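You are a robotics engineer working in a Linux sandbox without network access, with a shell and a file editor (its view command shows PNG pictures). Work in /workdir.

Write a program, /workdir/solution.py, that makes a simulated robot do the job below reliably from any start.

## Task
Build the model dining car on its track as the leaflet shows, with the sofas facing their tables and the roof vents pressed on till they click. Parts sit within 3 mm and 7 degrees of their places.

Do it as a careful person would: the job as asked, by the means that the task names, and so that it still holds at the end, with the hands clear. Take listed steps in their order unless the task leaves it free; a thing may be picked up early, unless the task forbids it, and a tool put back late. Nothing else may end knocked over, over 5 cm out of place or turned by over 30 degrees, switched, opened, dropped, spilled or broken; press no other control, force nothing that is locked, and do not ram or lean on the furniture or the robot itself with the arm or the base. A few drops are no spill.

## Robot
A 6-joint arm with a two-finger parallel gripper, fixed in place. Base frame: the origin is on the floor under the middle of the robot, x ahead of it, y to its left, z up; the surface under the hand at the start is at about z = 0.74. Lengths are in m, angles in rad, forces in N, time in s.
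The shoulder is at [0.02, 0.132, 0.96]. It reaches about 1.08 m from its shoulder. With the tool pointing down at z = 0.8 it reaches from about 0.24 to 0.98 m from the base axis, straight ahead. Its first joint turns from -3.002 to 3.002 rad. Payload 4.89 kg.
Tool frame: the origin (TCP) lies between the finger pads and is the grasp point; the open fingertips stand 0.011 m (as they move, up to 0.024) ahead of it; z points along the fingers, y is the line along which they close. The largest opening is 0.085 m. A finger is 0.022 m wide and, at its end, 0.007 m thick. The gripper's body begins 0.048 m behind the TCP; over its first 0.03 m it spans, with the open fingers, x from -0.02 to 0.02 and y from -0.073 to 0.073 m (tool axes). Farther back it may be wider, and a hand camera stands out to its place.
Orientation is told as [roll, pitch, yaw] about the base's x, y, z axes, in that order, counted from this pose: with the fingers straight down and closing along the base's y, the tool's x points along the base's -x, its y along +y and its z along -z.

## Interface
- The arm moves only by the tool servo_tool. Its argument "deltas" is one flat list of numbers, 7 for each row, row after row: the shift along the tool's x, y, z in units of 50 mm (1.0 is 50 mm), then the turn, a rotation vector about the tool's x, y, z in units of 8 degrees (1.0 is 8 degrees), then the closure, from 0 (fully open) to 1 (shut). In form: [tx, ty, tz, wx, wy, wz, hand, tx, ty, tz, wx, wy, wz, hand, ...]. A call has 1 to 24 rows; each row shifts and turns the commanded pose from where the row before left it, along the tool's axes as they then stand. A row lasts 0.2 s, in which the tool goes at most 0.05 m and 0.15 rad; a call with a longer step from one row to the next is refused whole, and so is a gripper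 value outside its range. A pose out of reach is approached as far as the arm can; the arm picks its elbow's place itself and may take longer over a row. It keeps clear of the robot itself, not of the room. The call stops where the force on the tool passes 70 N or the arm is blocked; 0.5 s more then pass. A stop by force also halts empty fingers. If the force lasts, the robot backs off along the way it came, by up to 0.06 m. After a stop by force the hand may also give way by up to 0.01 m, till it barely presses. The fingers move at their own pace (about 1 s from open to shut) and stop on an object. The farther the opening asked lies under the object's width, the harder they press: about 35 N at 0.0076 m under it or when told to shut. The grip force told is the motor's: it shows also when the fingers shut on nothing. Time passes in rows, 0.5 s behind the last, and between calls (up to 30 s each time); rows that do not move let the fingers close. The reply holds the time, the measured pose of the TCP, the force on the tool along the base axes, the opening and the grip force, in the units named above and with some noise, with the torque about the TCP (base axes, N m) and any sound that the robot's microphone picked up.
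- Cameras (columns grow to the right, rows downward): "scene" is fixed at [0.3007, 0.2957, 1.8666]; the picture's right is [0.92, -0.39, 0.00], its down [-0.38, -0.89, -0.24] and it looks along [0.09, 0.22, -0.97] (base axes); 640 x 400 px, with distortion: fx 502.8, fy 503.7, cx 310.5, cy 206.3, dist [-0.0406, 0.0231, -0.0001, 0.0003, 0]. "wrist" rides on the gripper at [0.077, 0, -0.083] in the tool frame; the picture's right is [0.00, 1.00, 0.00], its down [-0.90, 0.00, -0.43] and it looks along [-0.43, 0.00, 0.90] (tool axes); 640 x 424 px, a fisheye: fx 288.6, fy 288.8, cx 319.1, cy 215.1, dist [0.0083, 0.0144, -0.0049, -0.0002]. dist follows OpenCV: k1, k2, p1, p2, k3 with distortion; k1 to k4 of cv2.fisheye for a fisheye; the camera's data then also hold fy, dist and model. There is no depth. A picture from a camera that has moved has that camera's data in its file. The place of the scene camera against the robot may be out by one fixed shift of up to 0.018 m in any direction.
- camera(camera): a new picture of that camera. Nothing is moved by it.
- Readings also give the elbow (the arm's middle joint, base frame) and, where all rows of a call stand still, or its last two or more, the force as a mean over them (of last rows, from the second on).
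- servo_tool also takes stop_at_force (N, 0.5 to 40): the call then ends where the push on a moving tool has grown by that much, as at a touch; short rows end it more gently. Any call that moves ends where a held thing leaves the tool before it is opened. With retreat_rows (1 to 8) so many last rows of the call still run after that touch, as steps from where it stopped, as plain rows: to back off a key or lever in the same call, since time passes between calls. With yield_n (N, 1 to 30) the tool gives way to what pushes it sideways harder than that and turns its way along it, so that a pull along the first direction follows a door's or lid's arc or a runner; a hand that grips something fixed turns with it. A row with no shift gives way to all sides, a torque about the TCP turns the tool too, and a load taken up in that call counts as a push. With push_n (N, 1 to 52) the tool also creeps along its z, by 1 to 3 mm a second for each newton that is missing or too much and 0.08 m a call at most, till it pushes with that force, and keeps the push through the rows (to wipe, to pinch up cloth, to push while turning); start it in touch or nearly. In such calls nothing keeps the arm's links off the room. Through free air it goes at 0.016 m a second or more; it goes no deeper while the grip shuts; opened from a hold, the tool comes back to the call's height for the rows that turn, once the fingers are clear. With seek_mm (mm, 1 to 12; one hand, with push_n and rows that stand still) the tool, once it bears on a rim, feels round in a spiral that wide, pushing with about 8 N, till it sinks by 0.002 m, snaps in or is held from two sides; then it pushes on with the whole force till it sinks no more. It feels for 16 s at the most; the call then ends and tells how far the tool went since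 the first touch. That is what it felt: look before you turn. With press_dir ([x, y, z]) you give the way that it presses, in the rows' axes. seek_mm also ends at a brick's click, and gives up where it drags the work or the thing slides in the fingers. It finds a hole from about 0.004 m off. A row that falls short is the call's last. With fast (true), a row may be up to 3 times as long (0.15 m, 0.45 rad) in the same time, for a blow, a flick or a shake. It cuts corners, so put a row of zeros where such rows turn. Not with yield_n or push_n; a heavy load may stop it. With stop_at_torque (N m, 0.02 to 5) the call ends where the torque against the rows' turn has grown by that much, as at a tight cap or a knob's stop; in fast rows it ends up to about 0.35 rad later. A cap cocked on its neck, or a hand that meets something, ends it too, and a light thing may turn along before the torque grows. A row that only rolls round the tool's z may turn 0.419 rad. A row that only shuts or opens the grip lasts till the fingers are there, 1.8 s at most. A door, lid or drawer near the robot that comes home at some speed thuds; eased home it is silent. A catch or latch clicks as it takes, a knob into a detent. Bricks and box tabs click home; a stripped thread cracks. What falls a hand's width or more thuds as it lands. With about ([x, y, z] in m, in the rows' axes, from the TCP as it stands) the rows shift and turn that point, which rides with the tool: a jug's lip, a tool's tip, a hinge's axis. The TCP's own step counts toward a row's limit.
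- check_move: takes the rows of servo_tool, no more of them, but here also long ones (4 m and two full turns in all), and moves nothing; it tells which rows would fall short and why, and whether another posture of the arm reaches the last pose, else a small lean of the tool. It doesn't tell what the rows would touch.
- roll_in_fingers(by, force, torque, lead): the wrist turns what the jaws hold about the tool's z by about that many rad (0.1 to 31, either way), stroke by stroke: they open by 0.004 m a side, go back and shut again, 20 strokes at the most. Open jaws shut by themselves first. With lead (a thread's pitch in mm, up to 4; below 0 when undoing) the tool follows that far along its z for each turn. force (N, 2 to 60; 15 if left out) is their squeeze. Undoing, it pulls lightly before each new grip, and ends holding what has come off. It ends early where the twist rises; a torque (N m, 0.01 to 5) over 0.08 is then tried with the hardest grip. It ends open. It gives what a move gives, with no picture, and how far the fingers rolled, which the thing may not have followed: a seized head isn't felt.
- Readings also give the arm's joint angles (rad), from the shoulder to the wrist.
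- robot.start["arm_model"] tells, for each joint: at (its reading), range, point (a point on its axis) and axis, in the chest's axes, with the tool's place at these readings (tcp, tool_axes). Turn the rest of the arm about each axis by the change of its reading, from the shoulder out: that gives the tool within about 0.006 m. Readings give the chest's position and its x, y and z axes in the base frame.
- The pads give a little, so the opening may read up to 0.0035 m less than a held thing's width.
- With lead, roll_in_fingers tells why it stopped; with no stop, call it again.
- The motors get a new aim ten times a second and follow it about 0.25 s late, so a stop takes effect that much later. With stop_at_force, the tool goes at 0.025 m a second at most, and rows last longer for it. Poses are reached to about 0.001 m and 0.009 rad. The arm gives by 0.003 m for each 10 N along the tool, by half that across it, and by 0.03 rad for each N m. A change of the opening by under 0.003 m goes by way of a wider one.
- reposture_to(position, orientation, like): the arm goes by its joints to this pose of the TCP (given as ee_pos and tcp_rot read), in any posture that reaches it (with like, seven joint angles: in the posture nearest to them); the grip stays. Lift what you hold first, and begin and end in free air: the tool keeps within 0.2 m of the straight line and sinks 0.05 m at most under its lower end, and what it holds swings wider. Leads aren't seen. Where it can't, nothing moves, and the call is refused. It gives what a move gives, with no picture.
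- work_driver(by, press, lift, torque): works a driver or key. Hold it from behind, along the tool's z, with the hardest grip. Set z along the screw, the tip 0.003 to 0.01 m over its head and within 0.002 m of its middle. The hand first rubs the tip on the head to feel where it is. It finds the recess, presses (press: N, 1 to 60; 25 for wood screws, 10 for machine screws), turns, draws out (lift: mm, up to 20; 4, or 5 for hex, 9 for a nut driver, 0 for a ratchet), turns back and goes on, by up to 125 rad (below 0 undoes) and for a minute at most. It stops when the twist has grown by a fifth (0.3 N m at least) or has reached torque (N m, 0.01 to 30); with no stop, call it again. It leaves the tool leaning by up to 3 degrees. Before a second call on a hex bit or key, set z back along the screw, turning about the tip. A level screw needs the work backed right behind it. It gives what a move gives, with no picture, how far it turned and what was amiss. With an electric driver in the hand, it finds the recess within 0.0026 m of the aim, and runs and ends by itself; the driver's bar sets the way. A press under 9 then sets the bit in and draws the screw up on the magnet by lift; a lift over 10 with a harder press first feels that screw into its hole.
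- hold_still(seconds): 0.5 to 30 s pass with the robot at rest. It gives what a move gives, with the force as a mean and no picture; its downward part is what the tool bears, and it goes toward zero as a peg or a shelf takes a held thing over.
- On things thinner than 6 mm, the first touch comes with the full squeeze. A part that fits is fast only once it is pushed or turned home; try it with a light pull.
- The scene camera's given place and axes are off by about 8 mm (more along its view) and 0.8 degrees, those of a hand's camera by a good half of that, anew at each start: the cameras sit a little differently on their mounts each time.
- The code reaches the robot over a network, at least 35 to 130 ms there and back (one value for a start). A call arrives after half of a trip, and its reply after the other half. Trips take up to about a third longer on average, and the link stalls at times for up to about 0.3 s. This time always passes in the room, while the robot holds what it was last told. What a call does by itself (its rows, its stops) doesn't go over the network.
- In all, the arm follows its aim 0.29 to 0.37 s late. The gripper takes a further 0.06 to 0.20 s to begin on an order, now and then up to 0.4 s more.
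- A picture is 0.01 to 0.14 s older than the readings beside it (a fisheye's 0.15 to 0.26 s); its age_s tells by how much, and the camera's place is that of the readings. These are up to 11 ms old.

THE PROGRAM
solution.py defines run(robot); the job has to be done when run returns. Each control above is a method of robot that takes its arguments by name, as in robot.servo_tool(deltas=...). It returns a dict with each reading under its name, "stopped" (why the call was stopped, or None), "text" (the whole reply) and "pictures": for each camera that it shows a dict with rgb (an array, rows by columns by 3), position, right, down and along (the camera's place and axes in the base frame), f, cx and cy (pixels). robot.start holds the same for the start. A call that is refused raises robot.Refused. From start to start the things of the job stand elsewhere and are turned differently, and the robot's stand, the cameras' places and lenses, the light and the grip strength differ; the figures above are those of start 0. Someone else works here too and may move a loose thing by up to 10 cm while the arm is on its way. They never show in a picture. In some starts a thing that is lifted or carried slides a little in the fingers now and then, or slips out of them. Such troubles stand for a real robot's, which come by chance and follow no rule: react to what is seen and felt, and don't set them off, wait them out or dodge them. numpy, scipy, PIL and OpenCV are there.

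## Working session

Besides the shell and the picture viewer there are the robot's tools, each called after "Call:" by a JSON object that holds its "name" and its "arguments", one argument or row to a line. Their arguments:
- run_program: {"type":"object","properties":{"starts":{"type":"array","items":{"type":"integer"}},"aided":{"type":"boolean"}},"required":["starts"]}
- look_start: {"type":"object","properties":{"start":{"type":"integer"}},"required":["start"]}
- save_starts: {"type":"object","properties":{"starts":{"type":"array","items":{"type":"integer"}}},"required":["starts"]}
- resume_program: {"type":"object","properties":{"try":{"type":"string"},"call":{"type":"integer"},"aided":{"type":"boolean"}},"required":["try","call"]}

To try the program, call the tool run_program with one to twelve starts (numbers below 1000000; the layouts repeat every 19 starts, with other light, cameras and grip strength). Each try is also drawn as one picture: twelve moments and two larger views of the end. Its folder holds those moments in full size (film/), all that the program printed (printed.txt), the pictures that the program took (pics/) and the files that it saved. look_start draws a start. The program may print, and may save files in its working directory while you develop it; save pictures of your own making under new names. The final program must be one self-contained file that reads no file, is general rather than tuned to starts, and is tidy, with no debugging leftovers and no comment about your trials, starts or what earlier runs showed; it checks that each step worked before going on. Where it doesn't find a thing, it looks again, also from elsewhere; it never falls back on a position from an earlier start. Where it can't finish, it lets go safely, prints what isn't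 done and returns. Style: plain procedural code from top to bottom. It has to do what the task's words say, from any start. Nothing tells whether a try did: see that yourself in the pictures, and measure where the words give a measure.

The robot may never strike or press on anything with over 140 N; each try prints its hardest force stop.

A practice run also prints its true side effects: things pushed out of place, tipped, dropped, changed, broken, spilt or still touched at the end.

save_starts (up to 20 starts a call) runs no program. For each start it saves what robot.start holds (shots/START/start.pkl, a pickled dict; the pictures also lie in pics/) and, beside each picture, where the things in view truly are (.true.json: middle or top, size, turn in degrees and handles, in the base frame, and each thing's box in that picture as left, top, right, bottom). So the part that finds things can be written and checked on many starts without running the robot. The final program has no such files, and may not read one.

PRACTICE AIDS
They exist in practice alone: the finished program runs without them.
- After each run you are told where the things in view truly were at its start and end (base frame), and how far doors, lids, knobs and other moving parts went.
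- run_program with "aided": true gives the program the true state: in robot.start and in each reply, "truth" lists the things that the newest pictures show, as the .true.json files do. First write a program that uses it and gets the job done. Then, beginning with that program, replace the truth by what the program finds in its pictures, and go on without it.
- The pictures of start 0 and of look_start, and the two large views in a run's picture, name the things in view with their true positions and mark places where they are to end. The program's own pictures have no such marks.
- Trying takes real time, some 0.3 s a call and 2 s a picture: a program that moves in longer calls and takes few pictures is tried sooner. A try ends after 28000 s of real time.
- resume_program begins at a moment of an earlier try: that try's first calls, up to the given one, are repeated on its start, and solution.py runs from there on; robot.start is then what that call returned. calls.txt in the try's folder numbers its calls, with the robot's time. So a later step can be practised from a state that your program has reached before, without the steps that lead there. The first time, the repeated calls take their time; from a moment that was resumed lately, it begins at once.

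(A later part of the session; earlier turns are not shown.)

```bash
cd /workdir; ls; ls dev dev/src runs | head -120; cat dev/make.sh
```

```text
__pycache__
dev
pics
runs
shots
solution.py
start0
dev:
P1.pkl
P2.pkl
P3.pkl
bund.py
cam.py
g1.py
g2.py
g3.py
g4.py
g5.py
lay.pkl
lay.py
leafmos.py
make.sh
off.py
src
things0.pkl
v1.py
v2.py
x1.py
xlib.py

dev/src:
a_shapes.py
b_vision.py
c_motion.py
d_survey.py
e_build.py
y_main.py
z_debug.py

runs:
002_start13
003_start0
004_start0
005_start0
006_start0
007_start0
008_start0
010_start0
011_start0
011_start15
012_start0
013_start0
014_start0
015_start1
015_start2
015_start3
015_start4
016_start10
016_start11
016_start12
016_start13
016_start15
016_start2
016_start3
016_start5
016_start6
016_start7
016_start8
016_start9
#!/bin/bash
# make.sh | make.sh final | make.sh resume RUN FILE
cd /workdir/dev/src
if [ "$1" = final ]; then cat [a-y]*.py > /workdir/solution.py; else cat [a-z]*.py > /workdir/solution.py; fi
if [ "$1" = resume ]; then python - "$2" "$3" <<'P'
import sys,pickle,zlib,base64
d=pickle.load(open(f'/workdir/runs/{sys.argv[1]}/{sys.argv[2]}.pkl','rb')); d.pop('shot',0); d.setdefault('n',100); d['cell']['reply'].pop('truth',0); d['cell']['reply'].pop('pictures',0)
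open('/workdir/solution.py','a').write('RESUME = %r\n'%base64.b64encode(zlib.compress(pickle.dumps(d))))
print('resume at call',d['calls'])
P
fi
python -m py_compile /workdir/solution.py && wc -l /workdir/solution.py
```

```bash
cd /workdir/dev/src; cat a_shapes.py b_vision.py
```

```text
"""Build the model dining car on its track, part by part, as the leaflet shows.

Lengths are in millimetres and poses are 4 x 4 matrices in the base frame. The dict
`cell` holds the robot, its last reading and the things found on the table. Parts are
found by colour and outline in the hand camera's pictures, then measured by fitting the
edges of their shapes.
"""
from itertools import product

import cv2
import numpy as np
from scipy.spatial import ConvexHull, cKDTree
from scipy.spatial.transform import Rotation


# ---------------------------------------------------------------- poses

def rigid(shift=(0, 0, 0), turn=(0, 0, 0)):
    pose = np.eye(4)
    pose[:3, :3] = Rotation.from_rotvec(turn).as_matrix()
    pose[:3, 3] = shift
    return pose


def at(x=0.0, y=0.0, z=0.0, yaw=0.0):
    return rigid((x, y, z), (0, 0, yaw))


def apply(pose, points):
    return np.asarray(points, float) @ pose[:3, :3].T + pose[:3, 3]


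def inverse(pose):
    return np.linalg.inv(pose)


def turn_of(pose):
    return Rotation.from_matrix(pose[:3, :3]).as_rotvec()


def heading(vector):
    return np.arctan2(vector[1], vector[0])


def wrap(angle):
    return (angle + np.pi) % (2 * np.pi) - np.pi


def tool_pose(position, yaw, tilt=0.0):
    """The tool with its camera facing along yaw and its fingers tilted that way."""
    return at(*position, yaw) @ rigid(turn=(0, np.pi - tilt, 0))


def yaw_and_tilt(tool):
    return heading(tool[:3, 1]) - np.pi / 2, np.arctan2(-tool[2, 0], -tool[2, 2])


# ---------------------------------------------------------------- shapes

def solid(colour, corners):
    """A convex solid: its corners, faces and edges with the normals on both sides."""
    corners = np.array(corners, float)
    hull = ConvexHull(corners)
    normals = hull.equations[:, :3]
    edges = np.array([(face[k - 1], face[k - 2], i, j)
                      for i, face in enumerate(hull.simplices)
                      for k, j in enumerate(hull.neighbors[i])
                      if j > i and normals[i] @ normals[j] < 0.9999])
    return dict(colour=colour, corners=corners, triangles=corners[hull.simplices],
                planes=np.unique(hull.equations.round(6), axis=0),
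                ends=corners[edges[:, :2]], normals=normals[edges[:, 2:]])


def block(colour, length, width, bottom, top, x=0.0, y=0.0, bevel=0.0):
    half = np.array([length, width, top - bottom]) / 2
    signs = np.array([(i, j, k) for i in (-1, 1) for j in (-1, 1) for k in (-1, 1)])
    corners = np.vstack([signs * (half - bevel * (1 - axis)) for axis in np.eye(3)])
    return solid(colour, np.unique(corners, axis=0) + (x, y, (top + bottom) / 2))


def turned(colour, profile, x=0.0):
    angles = np.arange(20) * np.pi / 10
    return solid(colour, [(x + r * np.cos(a), r * np.sin(a), z) for r, z in profile for a in angles])


def sheet(height):
    """The leaflet up to this height; it leans back by 30 degrees."""
    return solid(WHITE, [(210 * s, y + 0.577 * z, z) for s in BOTH for y in (0, 4) for z in (0, height)])


def surface_points(solids, spacing):
    points = []
    for a, b, c in np.vstack([part['triangles'] for part in solids]):
        n = int(max(np.linalg.norm(b - a), np.linalg.norm(c - a)) / spacing * 1.5) + 1
        u, v = np.mgrid[:n + 1, :n + 1].reshape(2, -1, 1) / n
        points.append((a + u * (b - a) + v * (c - a))[(u + v)[:, 0] < 1.001])
    points = np.vstack(points)
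    return points[np.unique((points // spacing), axis=0, return_index=True)[1]]


def shape(main, others, solids, outline=None):
    """A thing that stands on z = 0: its main and other colours, its solids, and those it is found by."""
    corners = np.vstack([part['corners'] for part in solids])
    radius = np.hypot(corners[:, 0], corners[:, 1]).max()
    return dict(main=main, colours=main + others, solids=solids, outline=outline or solids,
                corners=corners, radius=radius, height=corners[:, 2].max(),
                cloud=np.vstack([corners, surface_points(solids, 3 + radius / 50)]))


HIDDEN, GREEN, DARK, GREY, WHITE, TAN, BROWN, BLUE, PURPLE, BRASS, RED = range(11)
BOTH = (1, -1)
PIN_X, ROD_X, SLOT_X, SLOT_Y, RACK_Y = 112, 137.5, 5.7, 23.55, 25
RACK = block(TAN, 279.7, 83.9, 0, 19.4)

SHAPES = dict(
    track=shape([BROWN], [TAN, BRASS, GREY, WHITE], [
        block(BROWN, 349.6, 89.3, 0, 17.2, bevel=2.3),
        *(block(TAN, 7.8, 57.8, 16, 17.8, x=18 * i) for i in range(-9, 10)),
        *(block(GREY, 339.5, 3.2, 17.5, 20.9, y=17.5 * s) for s in BOTH),
        *(block(BRASS, 19.6, 11.8, 15, 32.9, x=PIN_X * s, bevel=1.2) for s in BOTH)]),
    bogie=shape([DARK], [GREY, BRASS], [
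        block(DARK, 65.7, 45.8, 19.7, 21.8),
        block(DARK, 65.5, 28.6, 4.4, 21),
        *(block(DARK, 59.5, 2, 8.1, 21, y=21.5 * s) for s in BOTH),
        turned(BRASS, [(3.9, 21), (3.9, 28.5), (2.3, 30.2)])]),
    floor=shape([TAN], [BROWN, BRASS], [
        block(TAN, 299.6, 57.7, 0, 9.8),
        *(block(BROWN, 4.8, 17.7, 8, 14.9, x=x, bevel=1) for x in (-98, -72, -46, 0, 46, 72, 98)),
        *(block(BROWN, 5.8, 33.7, 8, 15.1, x=ROD_X * s, bevel=1) for s in BOTH),
        *(block(DARK, 9.4, 9.4, 9, 9.82, x=PIN_X * s) for s in BOTH),
        *(turned(BRASS, [(2.9, 9), (2.9, 81.2), (1.7, 83)], x=ROD_X * s) for s in BOTH)]),
    counter=shape([RED], [BRASS, BROWN], [
        block(RED, 21.6, 35.7, 0, 23.9, bevel=0.55),
        turned(BRASS, [(5.9, 23), (5.9, 34.9), (2.5, 38.5)])]),
    table=shape([WHITE], [GREY], [
        block(WHITE, 23.7, 35.7, 19.3, 21.3, bevel=0.7),
        block(WHITE, 11.7, 33.6, 0, 20)]),
    sofa=shape([BLUE], [], [
        block(BLUE, 17.9, 35.8, 0, 13.1, bevel=0.7),
        block(BLUE, 5.5, 35.4, 10, 28.8, x=-5.95, bevel=1)]),
    end=shape([PURPLE], [DARK, GREY], [
        block(PURPLE, 18.1, 57.8, 0, 49.9, x=-3.35),
        block(PURPLE, 24.8, 41.9, 0, 49.9),
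        *(block(PURPLE, 24.8, 2.8, 0, 49.9, y=27.5 * s) for s in BOTH),
        block(DARK, 7, 7, 49, 49.92),
        block(DARK, 5, 24.4, 2.4, 44, x=-14)]),
    wall=shape([PURPLE], [], [
        block(PURPLE, 261.6, 4.15, 42.5, 49.6, bevel=0.55),
        block(PURPLE, 261.6, 4.15, 0, 20, bevel=0.55),
        *(block(PURPLE, 25.6, 4.15, 0, 49.6, x=118 * s, bevel=0.55) for s in BOTH),
        *(block(PURPLE, 21, 4.15, 0, 49.6, x=28.5 * s, bevel=0.55) for s in BOTH)]),
    roof=shape([WHITE], [], [
        solid(WHITE, [(152.9 * i, y * j, z) for i in BOTH for j in BOTH
                      for y, z in ((28.75, 0), (28.75, 8.1), (22.5, 12.4), (10.5, 14.75))]),
        *(turned(DARK, [(3.9, 14), (3.9, 14.77)], x=ROD_X * s) for s in BOTH)]),
    vent=shape([BRASS], [TAN], [turned(BRASS, [(8.55, 0), (8.55, 10.65), (3.9, 14.9)])]),
    rack=shape([TAN, BROWN, PURPLE], [RED], [RACK],
               outline=[RACK, *(block(PURPLE, 262, 4, 6, 56, y=RACK_Y * s) for s in BOTH)]),
    leaflet=shape([WHITE], [GREY, TAN, BROWN, PURPLE, RED, BLUE], [sheet(257), block(WHITE, 420, 150, 0, 4, y=75)],
                  outline=[sheet(110)]),
)


def finger_reach(gap):
    """How far the fingertips stand ahead of the TCP at this opening."""
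    return np.sqrt(57.15 ** 2 - (gap / 2 - 5.5) ** 2) - 32.85


def hand_solids(gap):
    """Fingers, links, body, camera and wrist in the tool frame."""
    inner, tip = gap / 2, finger_reach(gap)
    pad = [(11, inner, tip), (11, inner + 7.5, tip), (11, inner, tip - 38), (11, inner + 10, tip - 38)]
    knuckle = [(9, inner + 12, tip - 10), (14, inner + 1, tip - 38), (14, inner + 31, tip - 46),
               (14, inner + 31, tip - 56), (14, inner + 1, tip - 56)]
    links = [(20, inner + 2, tip - 39), (20, inner + 14, tip - 39), (14, inner + 31, tip - 50),
             (14, 64 + inner / 6, -60), (14, 64 + inner / 6, -90), (20, 5, -90), (20, 5, -70)]
    return [*(solid(DARK, [(x * i, y * s, z) for x, y, z in outline for i in BOTH])
              for outline in (pad, knuckle, links) for s in BOTH),
            block(DARK, 76, 90, -150, -63), block(DARK, 60, 50, -125, -74, x=68),
            block(DARK, 100, 100, -300, -150)]


def cast(solids, eye, rays):
    """For each ray, the first hit as a multiple of its length, with the colour and normal there."""
    depth, colour, normal = np.full(len(rays), np.inf), np.full(len(rays), HIDDEN), np.zeros_like(rays)
    for part in solids:
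        planes = part['planes']
        slope = rays @ planes[:, :3].T
        crossing = -(planes[:, :3] @ eye + planes[:, 3]) / np.where(slope == 0, 1e-12, slope)
        entering = np.where(slope < 0, crossing, -np.inf)
        enter, leave = entering.max(1), np.where(slope < 0, np.inf, crossing).min(1)
        hit = (enter > 0) & (enter < leave) & (enter < depth)
        depth[hit], colour[hit], normal[hit] = enter[hit], part['colour'], planes[entering[hit].argmax(1), :3]
    return depth, colour, normal


# ---------------------------------------------------------------- pictures

# Colour, then log(red / green), log(blue / green) and log(brightness), all against the table's.
PALETTE = np.array([
    (GREEN, 0.0, 0.0, 0.0), (GREEN, 0.03, 0.0, -0.7),
    (DARK, 0.23, 0.29, -0.5), (DARK, 0.2, 0.22, -1.0), (DARK, 0.1, 0.06, -1.6),
    (GREY, 0.23, 0.24, 0.05), (WHITE, 0.25, 0.19, 0.6),
    (TAN, 0.45, -0.05, 0.25), (TAN, 0.46, -0.13, -0.15),
    (BROWN, 0.48, 0.07, -0.45), (BROWN, 0.4, 0.16, -0.15), (BROWN, 0.45, -0.25, -1.1),
    (BLUE, -0.05, 0.63, -0.4), (BLUE, -0.24, 0.55, -1.0), (BLUE, 0.03, 0.5, 0.0),
    (PURPLE, 0.72, 0.78, -0.7), (PURPLE, 0.45, 0.54, 0.0), (PURPLE, 0.56, 0.57, -1.3),
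    (BRASS, 0.45, -0.5, 0.2), (BRASS, 0.42, -0.85, -0.6),
    (RED, 1.25, 0.1, -0.6), (RED, 0.85, 0.12, -0.1)])


def colour_labels(cell, image):
    logs = np.log(cv2.GaussianBlur(image, (0, 0), 0.7) + 4)
    tones = np.dstack([logs[..., 0] - logs[..., 1], logs[..., 2] - logs[..., 1], logs.mean(2)])
    greenish = (tones[..., 0] < -0.08) & (tones[..., 1] < -0.2) & (image[..., 1] > 55)
    if greenish.mean() > 0.03:
        cell['table tone'] = np.median(tones[greenish], axis=0)
    tones = (tones - cell['table tone']) * (1, 1, 0.3)
    samples = PALETTE[:, 1:] * (1, 1, 0.3)
    nearest = ((samples ** 2).sum(1) - 2 * tones @ samples.T).argmin(2)
    return PALETTE[nearest, 0].astype(np.uint8)


def given_pose(shot):
    pose = at(*np.array(shot['position']) * 1000)
    pose[:3, :3] = Rotation.from_matrix(np.array([shot['right'], shot['down'], shot['along']]).T).as_matrix()
    return pose


def prepare_picture(cell, shot):
    """A hand camera's picture with its colour labels; what the hand covers is HIDDEN."""
    image, given = shot['rgb'].astype(np.float32), given_pose(shot)
    picture = dict(image=image, given=given, tool=given @ inverse(cell['mount']), hand=hand_solids(cell['gap'])[:7],
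                   focal=np.array([shot['f'], shot['fy']]), centre=np.array([shot['cx'], shot['cy']]),
                   dist=shot['dist'], labels=colour_labels(cell, image))
    rows, columns = np.indices(image.shape[:2])
    hidden = (np.hypot(columns - shot['cx'], rows - shot['cy']) > 1.08 * shot['f']).astype(np.uint8)
    for part in picture['hand']:
        outline = np.linspace(part['ends'][:, 0], part['ends'][:, 1], 6).reshape(-1, 3)
        pixels = project(cell, picture, apply(picture['tool'], outline))
        cv2.fillConvexPoly(hidden, cv2.convexHull(pixels.astype(np.int32)), 1)
    picture['labels'][cv2.dilate(hidden, np.ones((5, 5))) > 0] = HIDDEN
    return picture


def camera_pose(cell, picture):
    return picture['given'] @ cell['camera fix']


def fisheye(picture, points):
    off_axis = np.hypot(points[:, 0], points[:, 1]) + 1e-9
    angle = np.arctan2(off_axis, points[:, 2])
    bent = angle * np.polyval([*picture['dist'][3::-1], 1], np.minimum(angle, 1.5) ** 2)
    return points[:, :2] * (bent / off_axis)[:, None] * picture['focal'] + picture['centre']


def project(cell, picture, points):
    return fisheye(picture, apply(inverse(camera_pose(cell, picture)), points))


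def plan_view(cell, picture, low, high, z, step):
    """The picture's labels on the level plane at z, between two corners."""
    x, y = np.meshgrid(np.arange(low[0], high[0], step), np.arange(low[1], high[1], step))
    pixels = project(cell, picture, np.c_[x.ravel(), y.ravel(), np.full(x.size, z)])
    return cv2.remap(picture['labels'], pixels.reshape(*x.shape, 2).astype(np.float32), None,
                     cv2.INTER_NEAREST, borderValue=HIDDEN)


# ---------------------------------------------------------------- finding things by their outlines

def match_outline(cell, picture, kind, poses, reach):
    """Slide each pose level by up to reach till its outline covers the part's colours best.

    Returns (overlap, share of table around it, pose) for each pose, the best first.
    """
    model = SHAPES[kind]
    eye = camera_pose(cell, picture)[:3, 3]
    z = apply(poses[0], model['corners'])[:, 2].min() + 10
    step = 0.5 + model['radius'] / 80
    outlines = []
    for pose in poses:
        rays = [apply(pose, part['corners']) - eye for part in model['outline']]
        outlines.append([eye[:2] + ray[:, :2] * (z - eye[2]) / np.minimum(ray[:, 2:], -30) for ray in rays])
    extent = np.vstack([points for outline in outlines for points in outline])
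    low, high = extent.min(0) - 9 * step, extent.max(0) + 9 * step
    if (high - low).max() > 700 * step:
        return []
    labels = plan_view(cell, picture, low - reach, high + reach, z, step)
    own, table, seen = (layer.astype(np.float32) for layer in
                        (np.isin(labels, model['colours']), labels == GREEN, labels != HIDDEN))
    matches = []
    for pose, outline in zip(poses, outlines):
        inside = np.zeros(((high - low) / step).astype(int)[::-1], np.float32)
        for points in outline:
            cv2.fillConvexPoly(inside, cv2.convexHull(((points - low) / step * 8).astype(np.int32)), 1, shift=3)
        ring = cv2.dilate(inside, np.ones((15, 15))) - inside
        covered, area, spill = (cv2.matchTemplate(layer, mask, cv2.TM_CCORR)
                                for layer, mask in ((own, inside), (seen, inside), (own, ring)))
        overlap = covered / (area + spill + 0.25 * (inside.sum() - area) + 1)
        row, column = np.unravel_index(overlap.argmax(), overlap.shape)
        around = np.s_[row:row + ring.shape[0], column:column + ring.shape[1]]
        on_table = (table[around] * ring).sum() / ((seen[around] * ring).sum() + 1)
        matches.append((overlap[row, column], on_table, at(column * step - reach, row * step - reach) @ pose))
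    return sorted(matches, key=lambda match: -match[0])


def colour_blobs(cell, picture, kind):
    """Where on the table the picture shows about enough of the part's main colour."""
    model = SHAPES[kind]
    eye = camera_pose(cell, picture)[:3, 3]
    span = 1.7 * (eye[2] - cell['table'])
    step = span / 300
    labels = plan_view(cell, picture, eye - span, eye + span, cell['table'] + min(model['height'] / 2, 25), step)
    mask = np.isin(labels, model['main']).astype(np.uint8)
    join = int(model['radius'] / 12 / step) * 2 + 1
    mask = cv2.morphologyEx(cv2.morphologyEx(mask, cv2.MORPH_CLOSE, np.ones((join, join))),
                            cv2.MORPH_OPEN, np.ones((join + 2, join + 2)))
    _, blobs, stats, centres = cv2.connectedComponentsWithStats(mask)
    footprint = np.prod(np.ptp(model['corners'][:, :2], axis=0)) / step ** 2
    rim = cv2.dilate(blobs.astype(np.uint16), np.ones((9, 9))) * (mask == 0)
    beside_table = (np.bincount(rim[labels == GREEN], minlength=len(stats))
                    > 0.2 * np.bincount(rim[labels != HIDDEN], minlength=len(stats)))
    sized = (stats[:, 4] > 0.25 * footprint) & (stats[:, 4] < 5 * footprint)
    return eye[:2] - span + centres[1:][(sized & beside_table)[1:]] * step


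# ---------------------------------------------------------------- measuring things by their edges

def visible_edges(solids, eye):
    """Points about 2.5 pixels apart on the edges that show from eye, their directions and weights.

    The edges of the grey steel rails are left out: their glints would mislead.
    """
    ends, normals = (np.vstack([part[key] for part in solids if part['colour'] != GREY])
                     for key in ('ends', 'normals'))
    facing = np.einsum('ekj,ej->ek', normals, eye - ends[:, 0]) > 0
    sharp = (normals[:, 0] * normals[:, 1]).sum(1) < 0.5
    ends = ends[(facing[:, 0] != facing[:, 1]) | (facing.all(1) & sharp)]
    lengths = np.linalg.norm(ends[:, 1] - ends[:, 0], axis=1)
    counts = (115 * lengths / np.linalg.norm(ends.mean(1) - eye, axis=1) + 0.7).astype(int)
    edge = np.repeat(np.arange(len(ends)), counts)
    share = (np.arange(len(edge)) - (np.cumsum(counts) - counts)[edge] + 0.5) / counts[edge]
    points = ends[edge, 0] + share[:, None] * (ends[edge, 1] - ends[edge, 0])
    along = (ends[edge, 1] - ends[edge, 0]) / lengths[edge, None]
    aside = np.cross(points - eye, along) * 0.0003
    (depth_a, colour_a, normal_a), (depth_b, colour_b, normal_b) = (
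        cast(solids, eye, points - eye + aside * s) for s in BOTH)
    depth_a, depth_b = np.minimum(depth_a, 9), np.minimum(depth_b, 9)
    plain = (colour_a == colour_b) & ((normal_a * normal_b).sum(1) > 0.6) & (abs(depth_a - depth_b) < 0.02)
    shows = (np.maximum(depth_a, depth_b) > 0.995) & ~plain
    return points[shows], along[shows], np.where(colour_a == colour_b, 0.5, 1.0)[shows]


def unobstructed(cell, picture, thing, points):
    """Which points the hand and the other things leave in view."""
    eye = camera_pose(cell, picture)[:3, 3]
    clear = np.ones(len(points), bool)
    others = [(SHAPES[other['kind']]['solids'], other['pose']) for other in cell['things'] if other is not thing]
    for solids, pose in [(picture['hand'], picture['tool']), *others]:
        origin = apply(inverse(pose), eye)
        rays = apply(inverse(pose), points) - origin
        corners = np.vstack([part['corners'] for part in solids])
        with np.errstate(divide='ignore', invalid='ignore'):
            slabs = np.sort([(corners.min(0) - origin) / rays, (corners.max(0) - origin) / rays], axis=0)
        close = clear & (slabs[0].max(1) < np.minimum(slabs[1].min(1), 1))
        if close.any():
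            clear[close] = cast(solids, origin, rays[close])[0] > 0.995
    return clear


def find_edges(cell, picture, thing, pose, reach):
    """For points on the thing's edges, the edge that the picture shows within reach pixels."""
    eye = camera_pose(cell, picture)[:3, 3]
    points, along, weights = visible_edges(SHAPES[thing['kind']]['solids'], apply(inverse(pose), eye))
    pixels = project(cell, picture, apply(pose, points))
    use = ((pixels > 5) & (pixels < np.array(picture['labels'].shape[::-1]) - 6)).all(1)
    use &= np.linalg.norm((pixels - picture['centre']) / picture['focal'], axis=1) < 1.02
    use[use] = unobstructed(cell, picture, thing, apply(pose, points[use]))
    if use.sum() < 8:
        return None
    points, pixels, weights = points[use], pixels[use], weights[use]
    tangents = project(cell, picture, apply(pose, points + 0.05 * along[use])) - pixels
    tangents /= np.linalg.norm(tangents, axis=1, keepdims=True)
    normals = tangents[:, ::-1] * (-1, 1)
    offsets = np.arange(-reach - 1.5, reach + 1.6, 0.5)
    lines = pixels[:, None] + offsets[:, None] * normals[:, None]
    profile = sum(cv2.remap(picture['image'], (lines + s * tangents[:, None]).astype(np.float32), None,
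                            cv2.INTER_CUBIC) for s in (-1, 0, 1)) / 3
    slope = np.linalg.norm(profile[:, 3:] - profile[:, :-3], axis=2)
    offsets = offsets[1:-4] + 0.75
    before, here, after = slope[:, :-2], slope[:, 1:-1], slope[:, 2:]
    merit = ((here > before) & (here >= after)) * np.sqrt(here) * np.exp(-0.5 * (offsets / reach) ** 2)
    best = np.arange(len(points)), merit.argmax(1)
    found = offsets[best[1]] + 0.25 * (before - after)[best] / np.minimum((before + after - 2 * here)[best], -1e-3)
    strength = np.clip((here[best] - 4) / 20, 0, 1) * (merit[best] > 0)
    return dict(picture=picture, points=points, normals=normals, weights=weights * strength,
                targets=pixels + np.clip(found, -2 * reach, 2 * reach)[:, None] * normals)


def edge_errors(cell, edges, pose, frame):
    """Pixel errors, and how they change as the thing moves in frame and as the camera fix does."""
    picture = edges['picture']
    camera = camera_pose(cell, picture)
    seen = apply(inverse(camera) @ pose, edges['points'])
    errors, *nudged = (((fisheye(picture, seen + nudge) - edges['targets']) * edges['normals']).sum(1)
                       for nudge in np.vstack([np.zeros(3), 0.01 * np.eye(3)]))
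    gradient = (np.array(nudged) - errors).T / 0.01
    framed = gradient @ camera[:3, :3].T @ frame[:3, :3]
    levers = apply(inverse(frame) @ pose, edges['points'])
    return errors, np.hstack([framed, np.cross(levers, framed), -gradient, -np.cross(seen, gradient)])


def adjust_pose(cell, edge_sets, pose, frame, spread, moved, scale):
    """Move the pose, and with twelve spreads the camera fix too, onto the edges found."""
    stiffness = 1 / (np.array(spread) + 1e-7) ** 2
    strength = np.concatenate([edges['weights'] for edges in edge_sets])
    for _ in range(2):
        errors, slopes = map(np.concatenate, zip(*(edge_errors(cell, edges, pose, frame) for edges in edge_sets)))
        slopes, change = slopes[:, :len(spread)], np.zeros(len(spread))
        for widen in (4, 2, 1, 1, 1):
            weighted = slopes.T * strength / (1 + ((errors + slopes @ change) / (scale * widen)) ** 2)
            change = -np.linalg.solve(weighted @ slopes + np.diag(stiffness), weighted @ errors + stiffness * moved)
        pose = frame @ rigid(change[:3], change[3:6]) @ inverse(frame) @ pose
        if len(spread) > 6:
            cell['camera fix'] = cell['camera fix'] @ rigid(change[6:9], change[9:])
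        moved = moved + change
    on_edge = np.minimum(4 * strength, 1) * (abs(errors + slopes @ change) < 0.7)
    return pose, moved, on_edge.mean()


def fit_edges(cell, pictures, thing, spread, reaches=(3, 2, 1.5), frame=None):
    """The thing's pose that fits its edges best, and the share of its edges that then show.

    spread tells how far it may shift and turn along the axes of frame; these are the
    base's axes at the thing's own origin unless given.
    """
    pose, moved, quality = thing['pose'], np.zeros(len(spread)), 0.0
    frame = at(*pose[:3, 3]) if frame is None else frame
    for reach in reaches:
        edge_sets = [edges for picture in pictures if (edges := find_edges(cell, picture, thing, pose, reach))]
        if not edge_sets:
            return thing['pose'], 0.0
        pose, moved, quality = adjust_pose(cell, edge_sets, pose, frame, spread, moved, max(0.3, reach / 5))
    return pose, quality
```

```bash
cd /workdir/dev/src; cat c_motion.py d_survey.py
```

```text
# ---------------------------------------------------------------- moving

class Unfinished(Exception):
    """The job can't go on."""


def note_reading(cell, reply):
    tool = at(*np.array(reply['ee_pos']) * 1000 + cell['reading offset'])
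    tool[:3, :3] = Rotation.from_euler('xyz', reply['tcp_rot']).as_matrix() @ np.diag([-1, 1, -1])
    cell.update(reply=reply, tool=tool, gap=reply['finger_gap'] * 1000,
                force=np.array(reply.get('mean force') or reply['wrist_force']))
    cell['sounds'] += str(reply.get('heard', ''))
    if cell['held']:
        cell['held']['pose'] = tool @ cell['held']['in hand']


def neutral_yaw(position):
    """The yaw at which the last joint stands about in the middle of its range."""
    return heading(position) - 0.2


def line(start, goal, step=40.0):
    """Poses from start to goal, turning the way that the last joint allows."""
    yaws = [neutral_yaw(pose[:3, 3]) + wrap(yaw_and_tilt(pose)[0] - neutral_yaw(pose[:3, 3]))
            for pose in (start, goal)]
    spin, shift = yaws[1] - yaws[0], goal[:3, 3] - start[:3, 3]
    rest = turn_of(inverse(at(yaw=spin) @ start) @ goal)
    count = int(max(np.linalg.norm(shift) / step, (abs(spin) + np.linalg.norm(rest)) / 0.12)) + 1
    return [at(*start[:3, 3] + share * shift, share * spin) @ rigid(turn=turn_of(start)) @ rigid(turn=share * rest)
            for share in np.arange(1, count + 1) / count]


def rows_for(cell, poses):
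    steps = [inverse(before) @ after for before, after in zip([cell['tool'], *poses], poses)]
    return [[*step[:3, 3] / 50, *turn_of(step) / np.radians(8), cell['closure']] for step in steps]


def follow(cell, poses, rest=2, **options):
    """Go through the poses and rest for some rows; False if the arm was stopped or fell short."""
    poses = poses + poses[-1:] * rest
    for first in range(0, len(poses), 24):
        leg = poses[first:first + 24]
        note_reading(cell, cell['robot'].servo_tool(deltas=np.ravel(rows_for(cell, leg)).tolist(), **options))
        lag = inverse(cell['tool']) @ leg[-1]
        if cell['reply']['stopped'] or np.linalg.norm(lag[:3, 3]) > 9 or np.linalg.norm(turn_of(lag)) > 0.028:
            return False
    return True


def move_to(cell, goal, step=40.0, **options):
    return follow(cell, line(cell['tool'], goal, step), **options)


def offset(pose, goal, span):
    """How far points up to span along the x axis are from their places: level and in height."""
    points = [(span * s, 0, 0) for s in BOTH]
    apart = apply(pose, points) - apply(goal, points)
    return np.hypot(apart[:, 0], apart[:, 1]).max(), abs(apart[:, 2]).max()


def settle(cell, goal, tolerance, span=30, tries=6):
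    """Correct the tool's pose till it is at the goal."""
    for _ in range(tries):
        level, height = offset(cell['tool'], goal, span)
        if level < tolerance and height < tolerance + span / 200:
            break
        move_to(cell, goal)


def set_opening(cell, gap):
    cell['closure'] = float(np.clip(1 - gap / 85.3, 0, 1))
    follow(cell, [cell['tool']], rest=0)


def within_last_joint(tool):
    return abs(wrap(yaw_and_tilt(tool)[0] - neutral_yaw(tool[:3, 3]))) < 2.75


def reachable(cell, goal):
    if not within_last_joint(goal):
        return False
    rows = rows_for(cell, line(cell['tool'], goal)[::-8][::-1])
    return 'would fall short' not in cell['robot'].check_move(deltas=np.ravel(rows).tolist())


def obstacle_points(cell, *ignored):
    clouds = [apply(thing['pose'], SHAPES[thing['kind']]['cloud']) for thing in cell['things']
              if not any(thing is other for other in (cell['held'], *ignored))]
    return np.vstack([np.zeros((1, 3)), *clouds])


def distance_to(solids, pose, points):
    """About the least distance from the points to the solids, up to 30 mm; negative inside."""
    local, least = apply(inverse(pose), points), 30.0
    for part in solids:
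        close = ((local > part['corners'].min(0) - 30) & (local < part['corners'].max(0) + 30)).all(1)
        if close.any():
            least = min(least, (local[close] @ part['planes'][:, :3].T + part['planes'][:, 3]).max(1).min())
    return least


def clearance(cell, tool, hand, points):
    """How far the hand and what it holds would stay from the points."""
    points = points[np.hypot(*(points[:, :2] - tool[:2, 3]).T) < 260]
    room = distance_to(hand, tool, points)
    if cell['held']:
        held = cell['held']
        room = min(room, distance_to(SHAPES[held['kind']]['solids'], tool @ held['in hand'], points))
    return room


def travel(cell, goal):
    """Go up, across and down to the goal, as low as is safely clear of everything."""
    start, hand, points = cell['tool'], hand_solids(cell['gap']), obstacle_points(cell)
    lowest = cell['table'] + 85
    if cell['held']:
        held = cell['held']
        lowest = start[2, 3] + cell['table'] + 60 - apply(held['pose'], SHAPES[held['kind']]['corners'])[:, 2].min()
    for height in np.arange(max(start[2, 3], goal[2, 3], lowest), cell['table'] + 420, 12):
        rise, top = (at(z=height - pose[2, 3]) @ pose for pose in (start, goal))
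        across = line(rise, top, step=15)
        if all(clearance(cell, pose, hand, points) > 12 for pose in across[::-1]):
            way = line(start, rise) + [rise] + line(rise, top) + [top] + line(top, goal, step=25)
            if follow(cell, way):
                return settle(cell, goal, 1.5, tries=2)
            break
    raise Unfinished('the arm could not get to where it had to go')


def photograph(cell):
    return prepare_picture(cell, cell['robot'].camera(camera='wrist')['pictures']['wrist'])


def look_from(cell, views):
    """Take a picture from the first of the views that is free and in reach."""
    hand, points = hand_solids(cell['gap']), obstacle_points(cell)
    for view in views:
        if clearance(cell, view, hand, points) > 12 and reachable(cell, view):
            travel(cell, view)
            return photograph(cell)
    return None


def views_of(point, distance, yaws, tilts=(0.0, 0.35, 0.65)):
    return [tool_pose(point, yaw, tilt) @ at(z=-distance - back)
            for back in (0, 50, 120) for tilt in tilts for yaw in yaws]


# ---------------------------------------------------------------- keeping track of the things

LEVEL = (3, 3, 0, 0, 0, 0.1)
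NEEDED = dict(floor=1, rack=1, roof=1, bogie=2, counter=1, table=2, sofa=4, end=2, vent=2)


def things_of(cell, kind, placed=False):
    return [thing for thing in cell['things'] if thing['kind'] == kind and thing['placed'] == placed]


def forget(cell, thing):
    cell['things'] = [other for other in cell['things'] if other is not thing]


def apart(pose, other):
    return np.linalg.norm(pose[:2, 3] - other[:2, 3])


def collide(thing, other):
    points = apply(thing['pose'], SHAPES[thing['kind']]['cloud'])
    return distance_to(SHAPES[other['kind']]['solids'], other['pose'], points) < -3


def silhouette(cell, picture, thing):
    mask = np.zeros(picture['labels'].shape, np.uint8)
    for part in SHAPES[thing['kind']]['solids']:
        for triangle in part['triangles'] if len(part['triangles']) <= 44 else [part['corners']]:
            border = np.linspace(triangle, np.roll(triangle, 1, axis=0), 6).reshape(-1, 3)
            pixels = project(cell, picture, apply(thing['pose'], border))
            cv2.fillConvexPoly(mask, cv2.convexHull(pixels.round().astype(np.int32)), 1)
    return mask > 0


def colour_share(cell, picture, thing):
    """The share of the thing that is in view, and the share of that which has its colours."""
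    model = SHAPES[thing['kind']]
    points = apply(thing['pose'], model['cloud'][::len(model['cloud']) // 150 + 1])
    pixels = project(cell, picture, points)
    labels = cv2.remap(picture['labels'], pixels[None].astype(np.float32), None,
                       cv2.INTER_NEAREST, borderValue=HIDDEN)[0]
    labels = labels[(labels != HIDDEN) & unobstructed(cell, picture, thing, points)]
    return len(labels) / len(points), np.isin(labels, model['colours']).sum() / max(len(labels), 1)


def identify(cell, picture, kind, x, y):
    """The thing of this kind that stands about there, if the picture shows one."""
    radius = SHAPES[kind]['radius']
    full_turn = dict(vent=0.1, sofa=2 * np.pi, end=2 * np.pi).get(kind, np.pi)
    poses = [at(x, y, cell['table'], yaw) for yaw in np.arange(0, full_turn, np.pi / 12)]
    matches = match_outline(cell, picture, kind, poses, 0.4 * radius + 4)
    options = []
    for overlap, _, pose in matches[:3]:
        if overlap > max(0.4, 0.85 * matches[0][0]):
            poses = [pose @ at(yaw=turn) for turn in np.radians([-6, -3, 0, 3, 6])]
            for overlap, on_table, pose in match_outline(cell, picture, kind, poses, 4 + radius / 6)[:1]:
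                thing = dict(kind=kind, pose=pose, placed=False)
                thing['pose'], quality = fit_edges(cell, [picture], thing, LEVEL, (4, 2.5, 1.5))
                thing['score'] = overlap + quality
                if overlap > 0.55 and on_table > 0.45 and quality > 0.3 and thing['score'] + on_table > 2.05:
                    options.append(thing)
    return max(options, key=lambda thing: thing['score'], default=None)


def detect(cell, picture, kind):
    """The things of this kind that the picture shows standing on the table, the surest first."""
    found = [identify(cell, picture, kind, x, y) for x, y in colour_blobs(cell, picture, kind)]
    return sorted(filter(None, found), key=lambda thing: -thing['score'])


def detect_leaflet(cell, picture):
    """The leaflet, which leans behind the track and faces it, if the picture shows it."""
    leaflet = dict(kind='leaflet', pose=cell['track']['pose'] @ at(y=260), placed=False)
    for turns, reach in ((np.arange(-40, 41, 5), 150), (np.arange(-6, 7), 40), (np.arange(-2, 2.1, 0.5), 12)):
        poses = [leaflet['pose'] @ at(yaw=turn) for turn in np.radians(turns)]
        matches = match_outline(cell, picture, 'leaflet', poses, reach)
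        if not matches:
            return []
        leaflet['score'], _, leaflet['pose'] = matches[0]
    leaflet['pose'], quality = fit_edges(cell, [picture], leaflet, LEVEL, (6, 4, 2.5))
    return [leaflet] if leaflet['score'] > 0.68 and quality > 0.5 else []


def update_things(cell, picture):
    """Check the loose things that are in view, and add those that are new or were moved."""
    if not things_of(cell, 'leaflet'):
        cell['things'] += detect_leaflet(cell, picture)
    cell['bare'] |= plan_view(cell, picture, (-1200, -1200), (1200, 1200), cell['table'], 10) == GREEN
    eye = camera_pose(cell, picture)
    unexplained, doubtful = dict(picture, labels=picture['labels'].copy()), []
    for thing in cell['things']:
        in_view, coloured = colour_share(cell, picture, thing)
        if in_view > 0.5 and not thing['placed'] and thing['kind'] not in ('leaflet', 'wall'):
            pose, quality = fit_edges(cell, [picture], thing, LEVEL, (4, 2.5, 1.5))
            if quality < 0.4 or coloured < 0.5:
                doubtful.append((thing, coloured))
                continue
            if apart(eye, pose) < eye[2, 3] - cell['table']:
                thing['pose'] = pose
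        if in_view:
            unexplained['labels'][cv2.dilate(silhouette(cell, picture, thing).astype(np.uint8), None) > 0] = HIDDEN
    for thing, _ in doubtful:
        forget(cell, thing)
    for kind, count in NEEDED.items():
        if count == 1 and any(thing['kind'] == kind for thing in cell['things']):
            continue
        for thing in detect(cell, unexplained, kind)[:count]:
            if not any(collide(thing, other) for other in cell['things']):
                cell['things'].append(thing)
    for thing, coloured in doubtful:
        replaced = any(other['kind'] == thing['kind'] and apart(other['pose'], thing['pose'])
                       < SHAPES[thing['kind']]['radius'] for other in cell['things'])
        if coloured > 0.35 and not replaced:
            cell['things'].append(thing)
    place_walls_in_rack(cell)


def place_walls_in_rack(cell):
    """The walls that have not been taken out stand in the rack's slots."""
    for wall in things_of(cell, 'wall'):
        if 'slot' in wall:
            forget(cell, wall)
    for rack in things_of(cell, 'rack'):
        if (rack['pose'][:2, 1] @ rack['pose'][:2, 3]) < 0:
            rack['pose'] = rack['pose'] @ at(yaw=np.pi)
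        cell['things'] += [dict(kind='wall', pose=rack['pose'] @ at(0, RACK_Y * side, 6), placed=False,
                                score=rack['score'], slot=side) for side in cell['full slots']]


def overview(cell, point, turn=0.0):
    """Look down from high over the point, or from as near to it as the arm gets."""
    distance = np.hypot(*point[:2])
    views = [tool_pose((*point[:2] * np.clip(distance, 400, limit) / distance, cell['table'] + 305),
                       heading(point) + turn) for limit in (800, 700)]
    return look_from(cell, views)


def find_track(cell):
    """Go over the middle of the table and look for the track; its y axis points away from the robot."""
    picture = prepare_picture(cell, cell['robot'].start['pictures']['wrist'])
    for turn in (0, 0, 1.2, -1.2, 2.2, -2.2):
        low = cell['tool'][:2, 3] - 700
        green = np.argwhere(plan_view(cell, picture, low, low + 1400, cell['table'], 10) == GREEN)
        middle = low + 10 * np.median(green, axis=0)[::-1] if len(green) > 100 else cell['tool'][:2, 3]
        picture = overview(cell, middle, turn) or picture
        for track in detect(cell, picture, 'track')[:1]:
            if track['pose'][:2, 1] @ track['pose'][:2, 3] < 0:
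                track['pose'] = track['pose'] @ at(yaw=np.pi)
            return dict(track, placed=True)
    raise Unfinished('the track was not found')


def search_table(cell, wanted):
    """Look the table over, and again from other sides, till so many of each kind are known."""
    stations = [(0, -100), (0, 170), (-380, -40), (380, -40), (-330, 230), (330, 230)]
    for turn, shift in ((0, 0), (1.3, 60), (-1.3, -60)):
        for x, y in stations:
            if all(len(things_of(cell, kind)) >= count for kind, count in wanted.items()):
                return
            if picture := overview(cell, apply(cell['track']['pose'], (x + shift, y + shift, 0)), turn):
                update_things(cell, picture)


def sight_track(cell, picture):
    """The track's edges in a picture of the camera that is not yet calibrated, if they can be told."""
    for z in (0, 6, -6, 11, -11):
        poses = [cell['track']['pose'] @ at(z=z, yaw=yaw) for yaw in np.radians([-2, -1, 0, 1, 2])]
        for _, _, pose in match_outline(cell, picture, 'track', poses, 25)[:1]:
            pose, quality = fit_edges(cell, [picture], dict(cell['track'], pose=pose),
                                      (5, 5, 8, 0.02, 0.02, 0.05), (6, 4, 3, 2, 1.5))
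            if quality > 0.65:
                return find_edges(cell, picture, cell['track'], pose, 1.5)
    return None


def calibrate(cell):
    """Find how the hand camera sits on its mount, and the table's height, from views of the track."""
    track, pictures, tools = cell['track'], [], []
    middle = apply(track['pose'], (0, 0, 20))
    for turn, tilt in ((0, 0), (0, 0.3), (0, -0.5), (1.4, 0), (2.6, 0), (-1.4, 0), (-2.6, 0)):
        if picture := look_from(cell, views_of(middle, 105, [neutral_yaw(middle) + turn], [tilt])):
            pictures.append(picture)
            tools.append(cell['tool'])
    edge_sets = [edges for picture in pictures if (edges := sight_track(cell, picture))]
    if len(edge_sets) < 3:
        raise Unfinished('the hand camera could not be calibrated on the track')
    spread = (20, 20, 20, 0, 0, 0.1, 10, 10, 10, 0.03, 0.03, 0.03)
    for scale in (10, 2, 0.5):
        track['pose'], _, _ = adjust_pose(cell, edge_sets, track['pose'], track['pose'], spread, np.zeros(12), scale)
    track['pose'], quality = fit_edges(cell, pictures, track, spread, (3, 2, 1.5))
    if quality < 0.6:
        raise Unfinished('the views of the track do not agree')
    cell['table'] = track['pose'][2, 3]
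    # The camera's given places also stand a little aside of the readings, the same way everywhere.
    gaps = np.concatenate([picture['given'][:3, 3] - tool[:3, 3] for picture, tool in zip(pictures, tools)])
    terms = np.vstack([np.c_[tool[:3, :3], np.eye(3)[:, :2]] for tool in tools])
    solution = np.linalg.lstsq(terms, gaps, rcond=None)[0]
    turns = [(inverse(tool) @ picture['given'])[:3, :3] for picture, tool in zip(pictures, tools)]
    cell['mount'] = rigid(solution[:3], Rotation.from_matrix(turns).mean().as_rotvec())
    cell['reading offset'] = np.append(solution[3:], 0)
```

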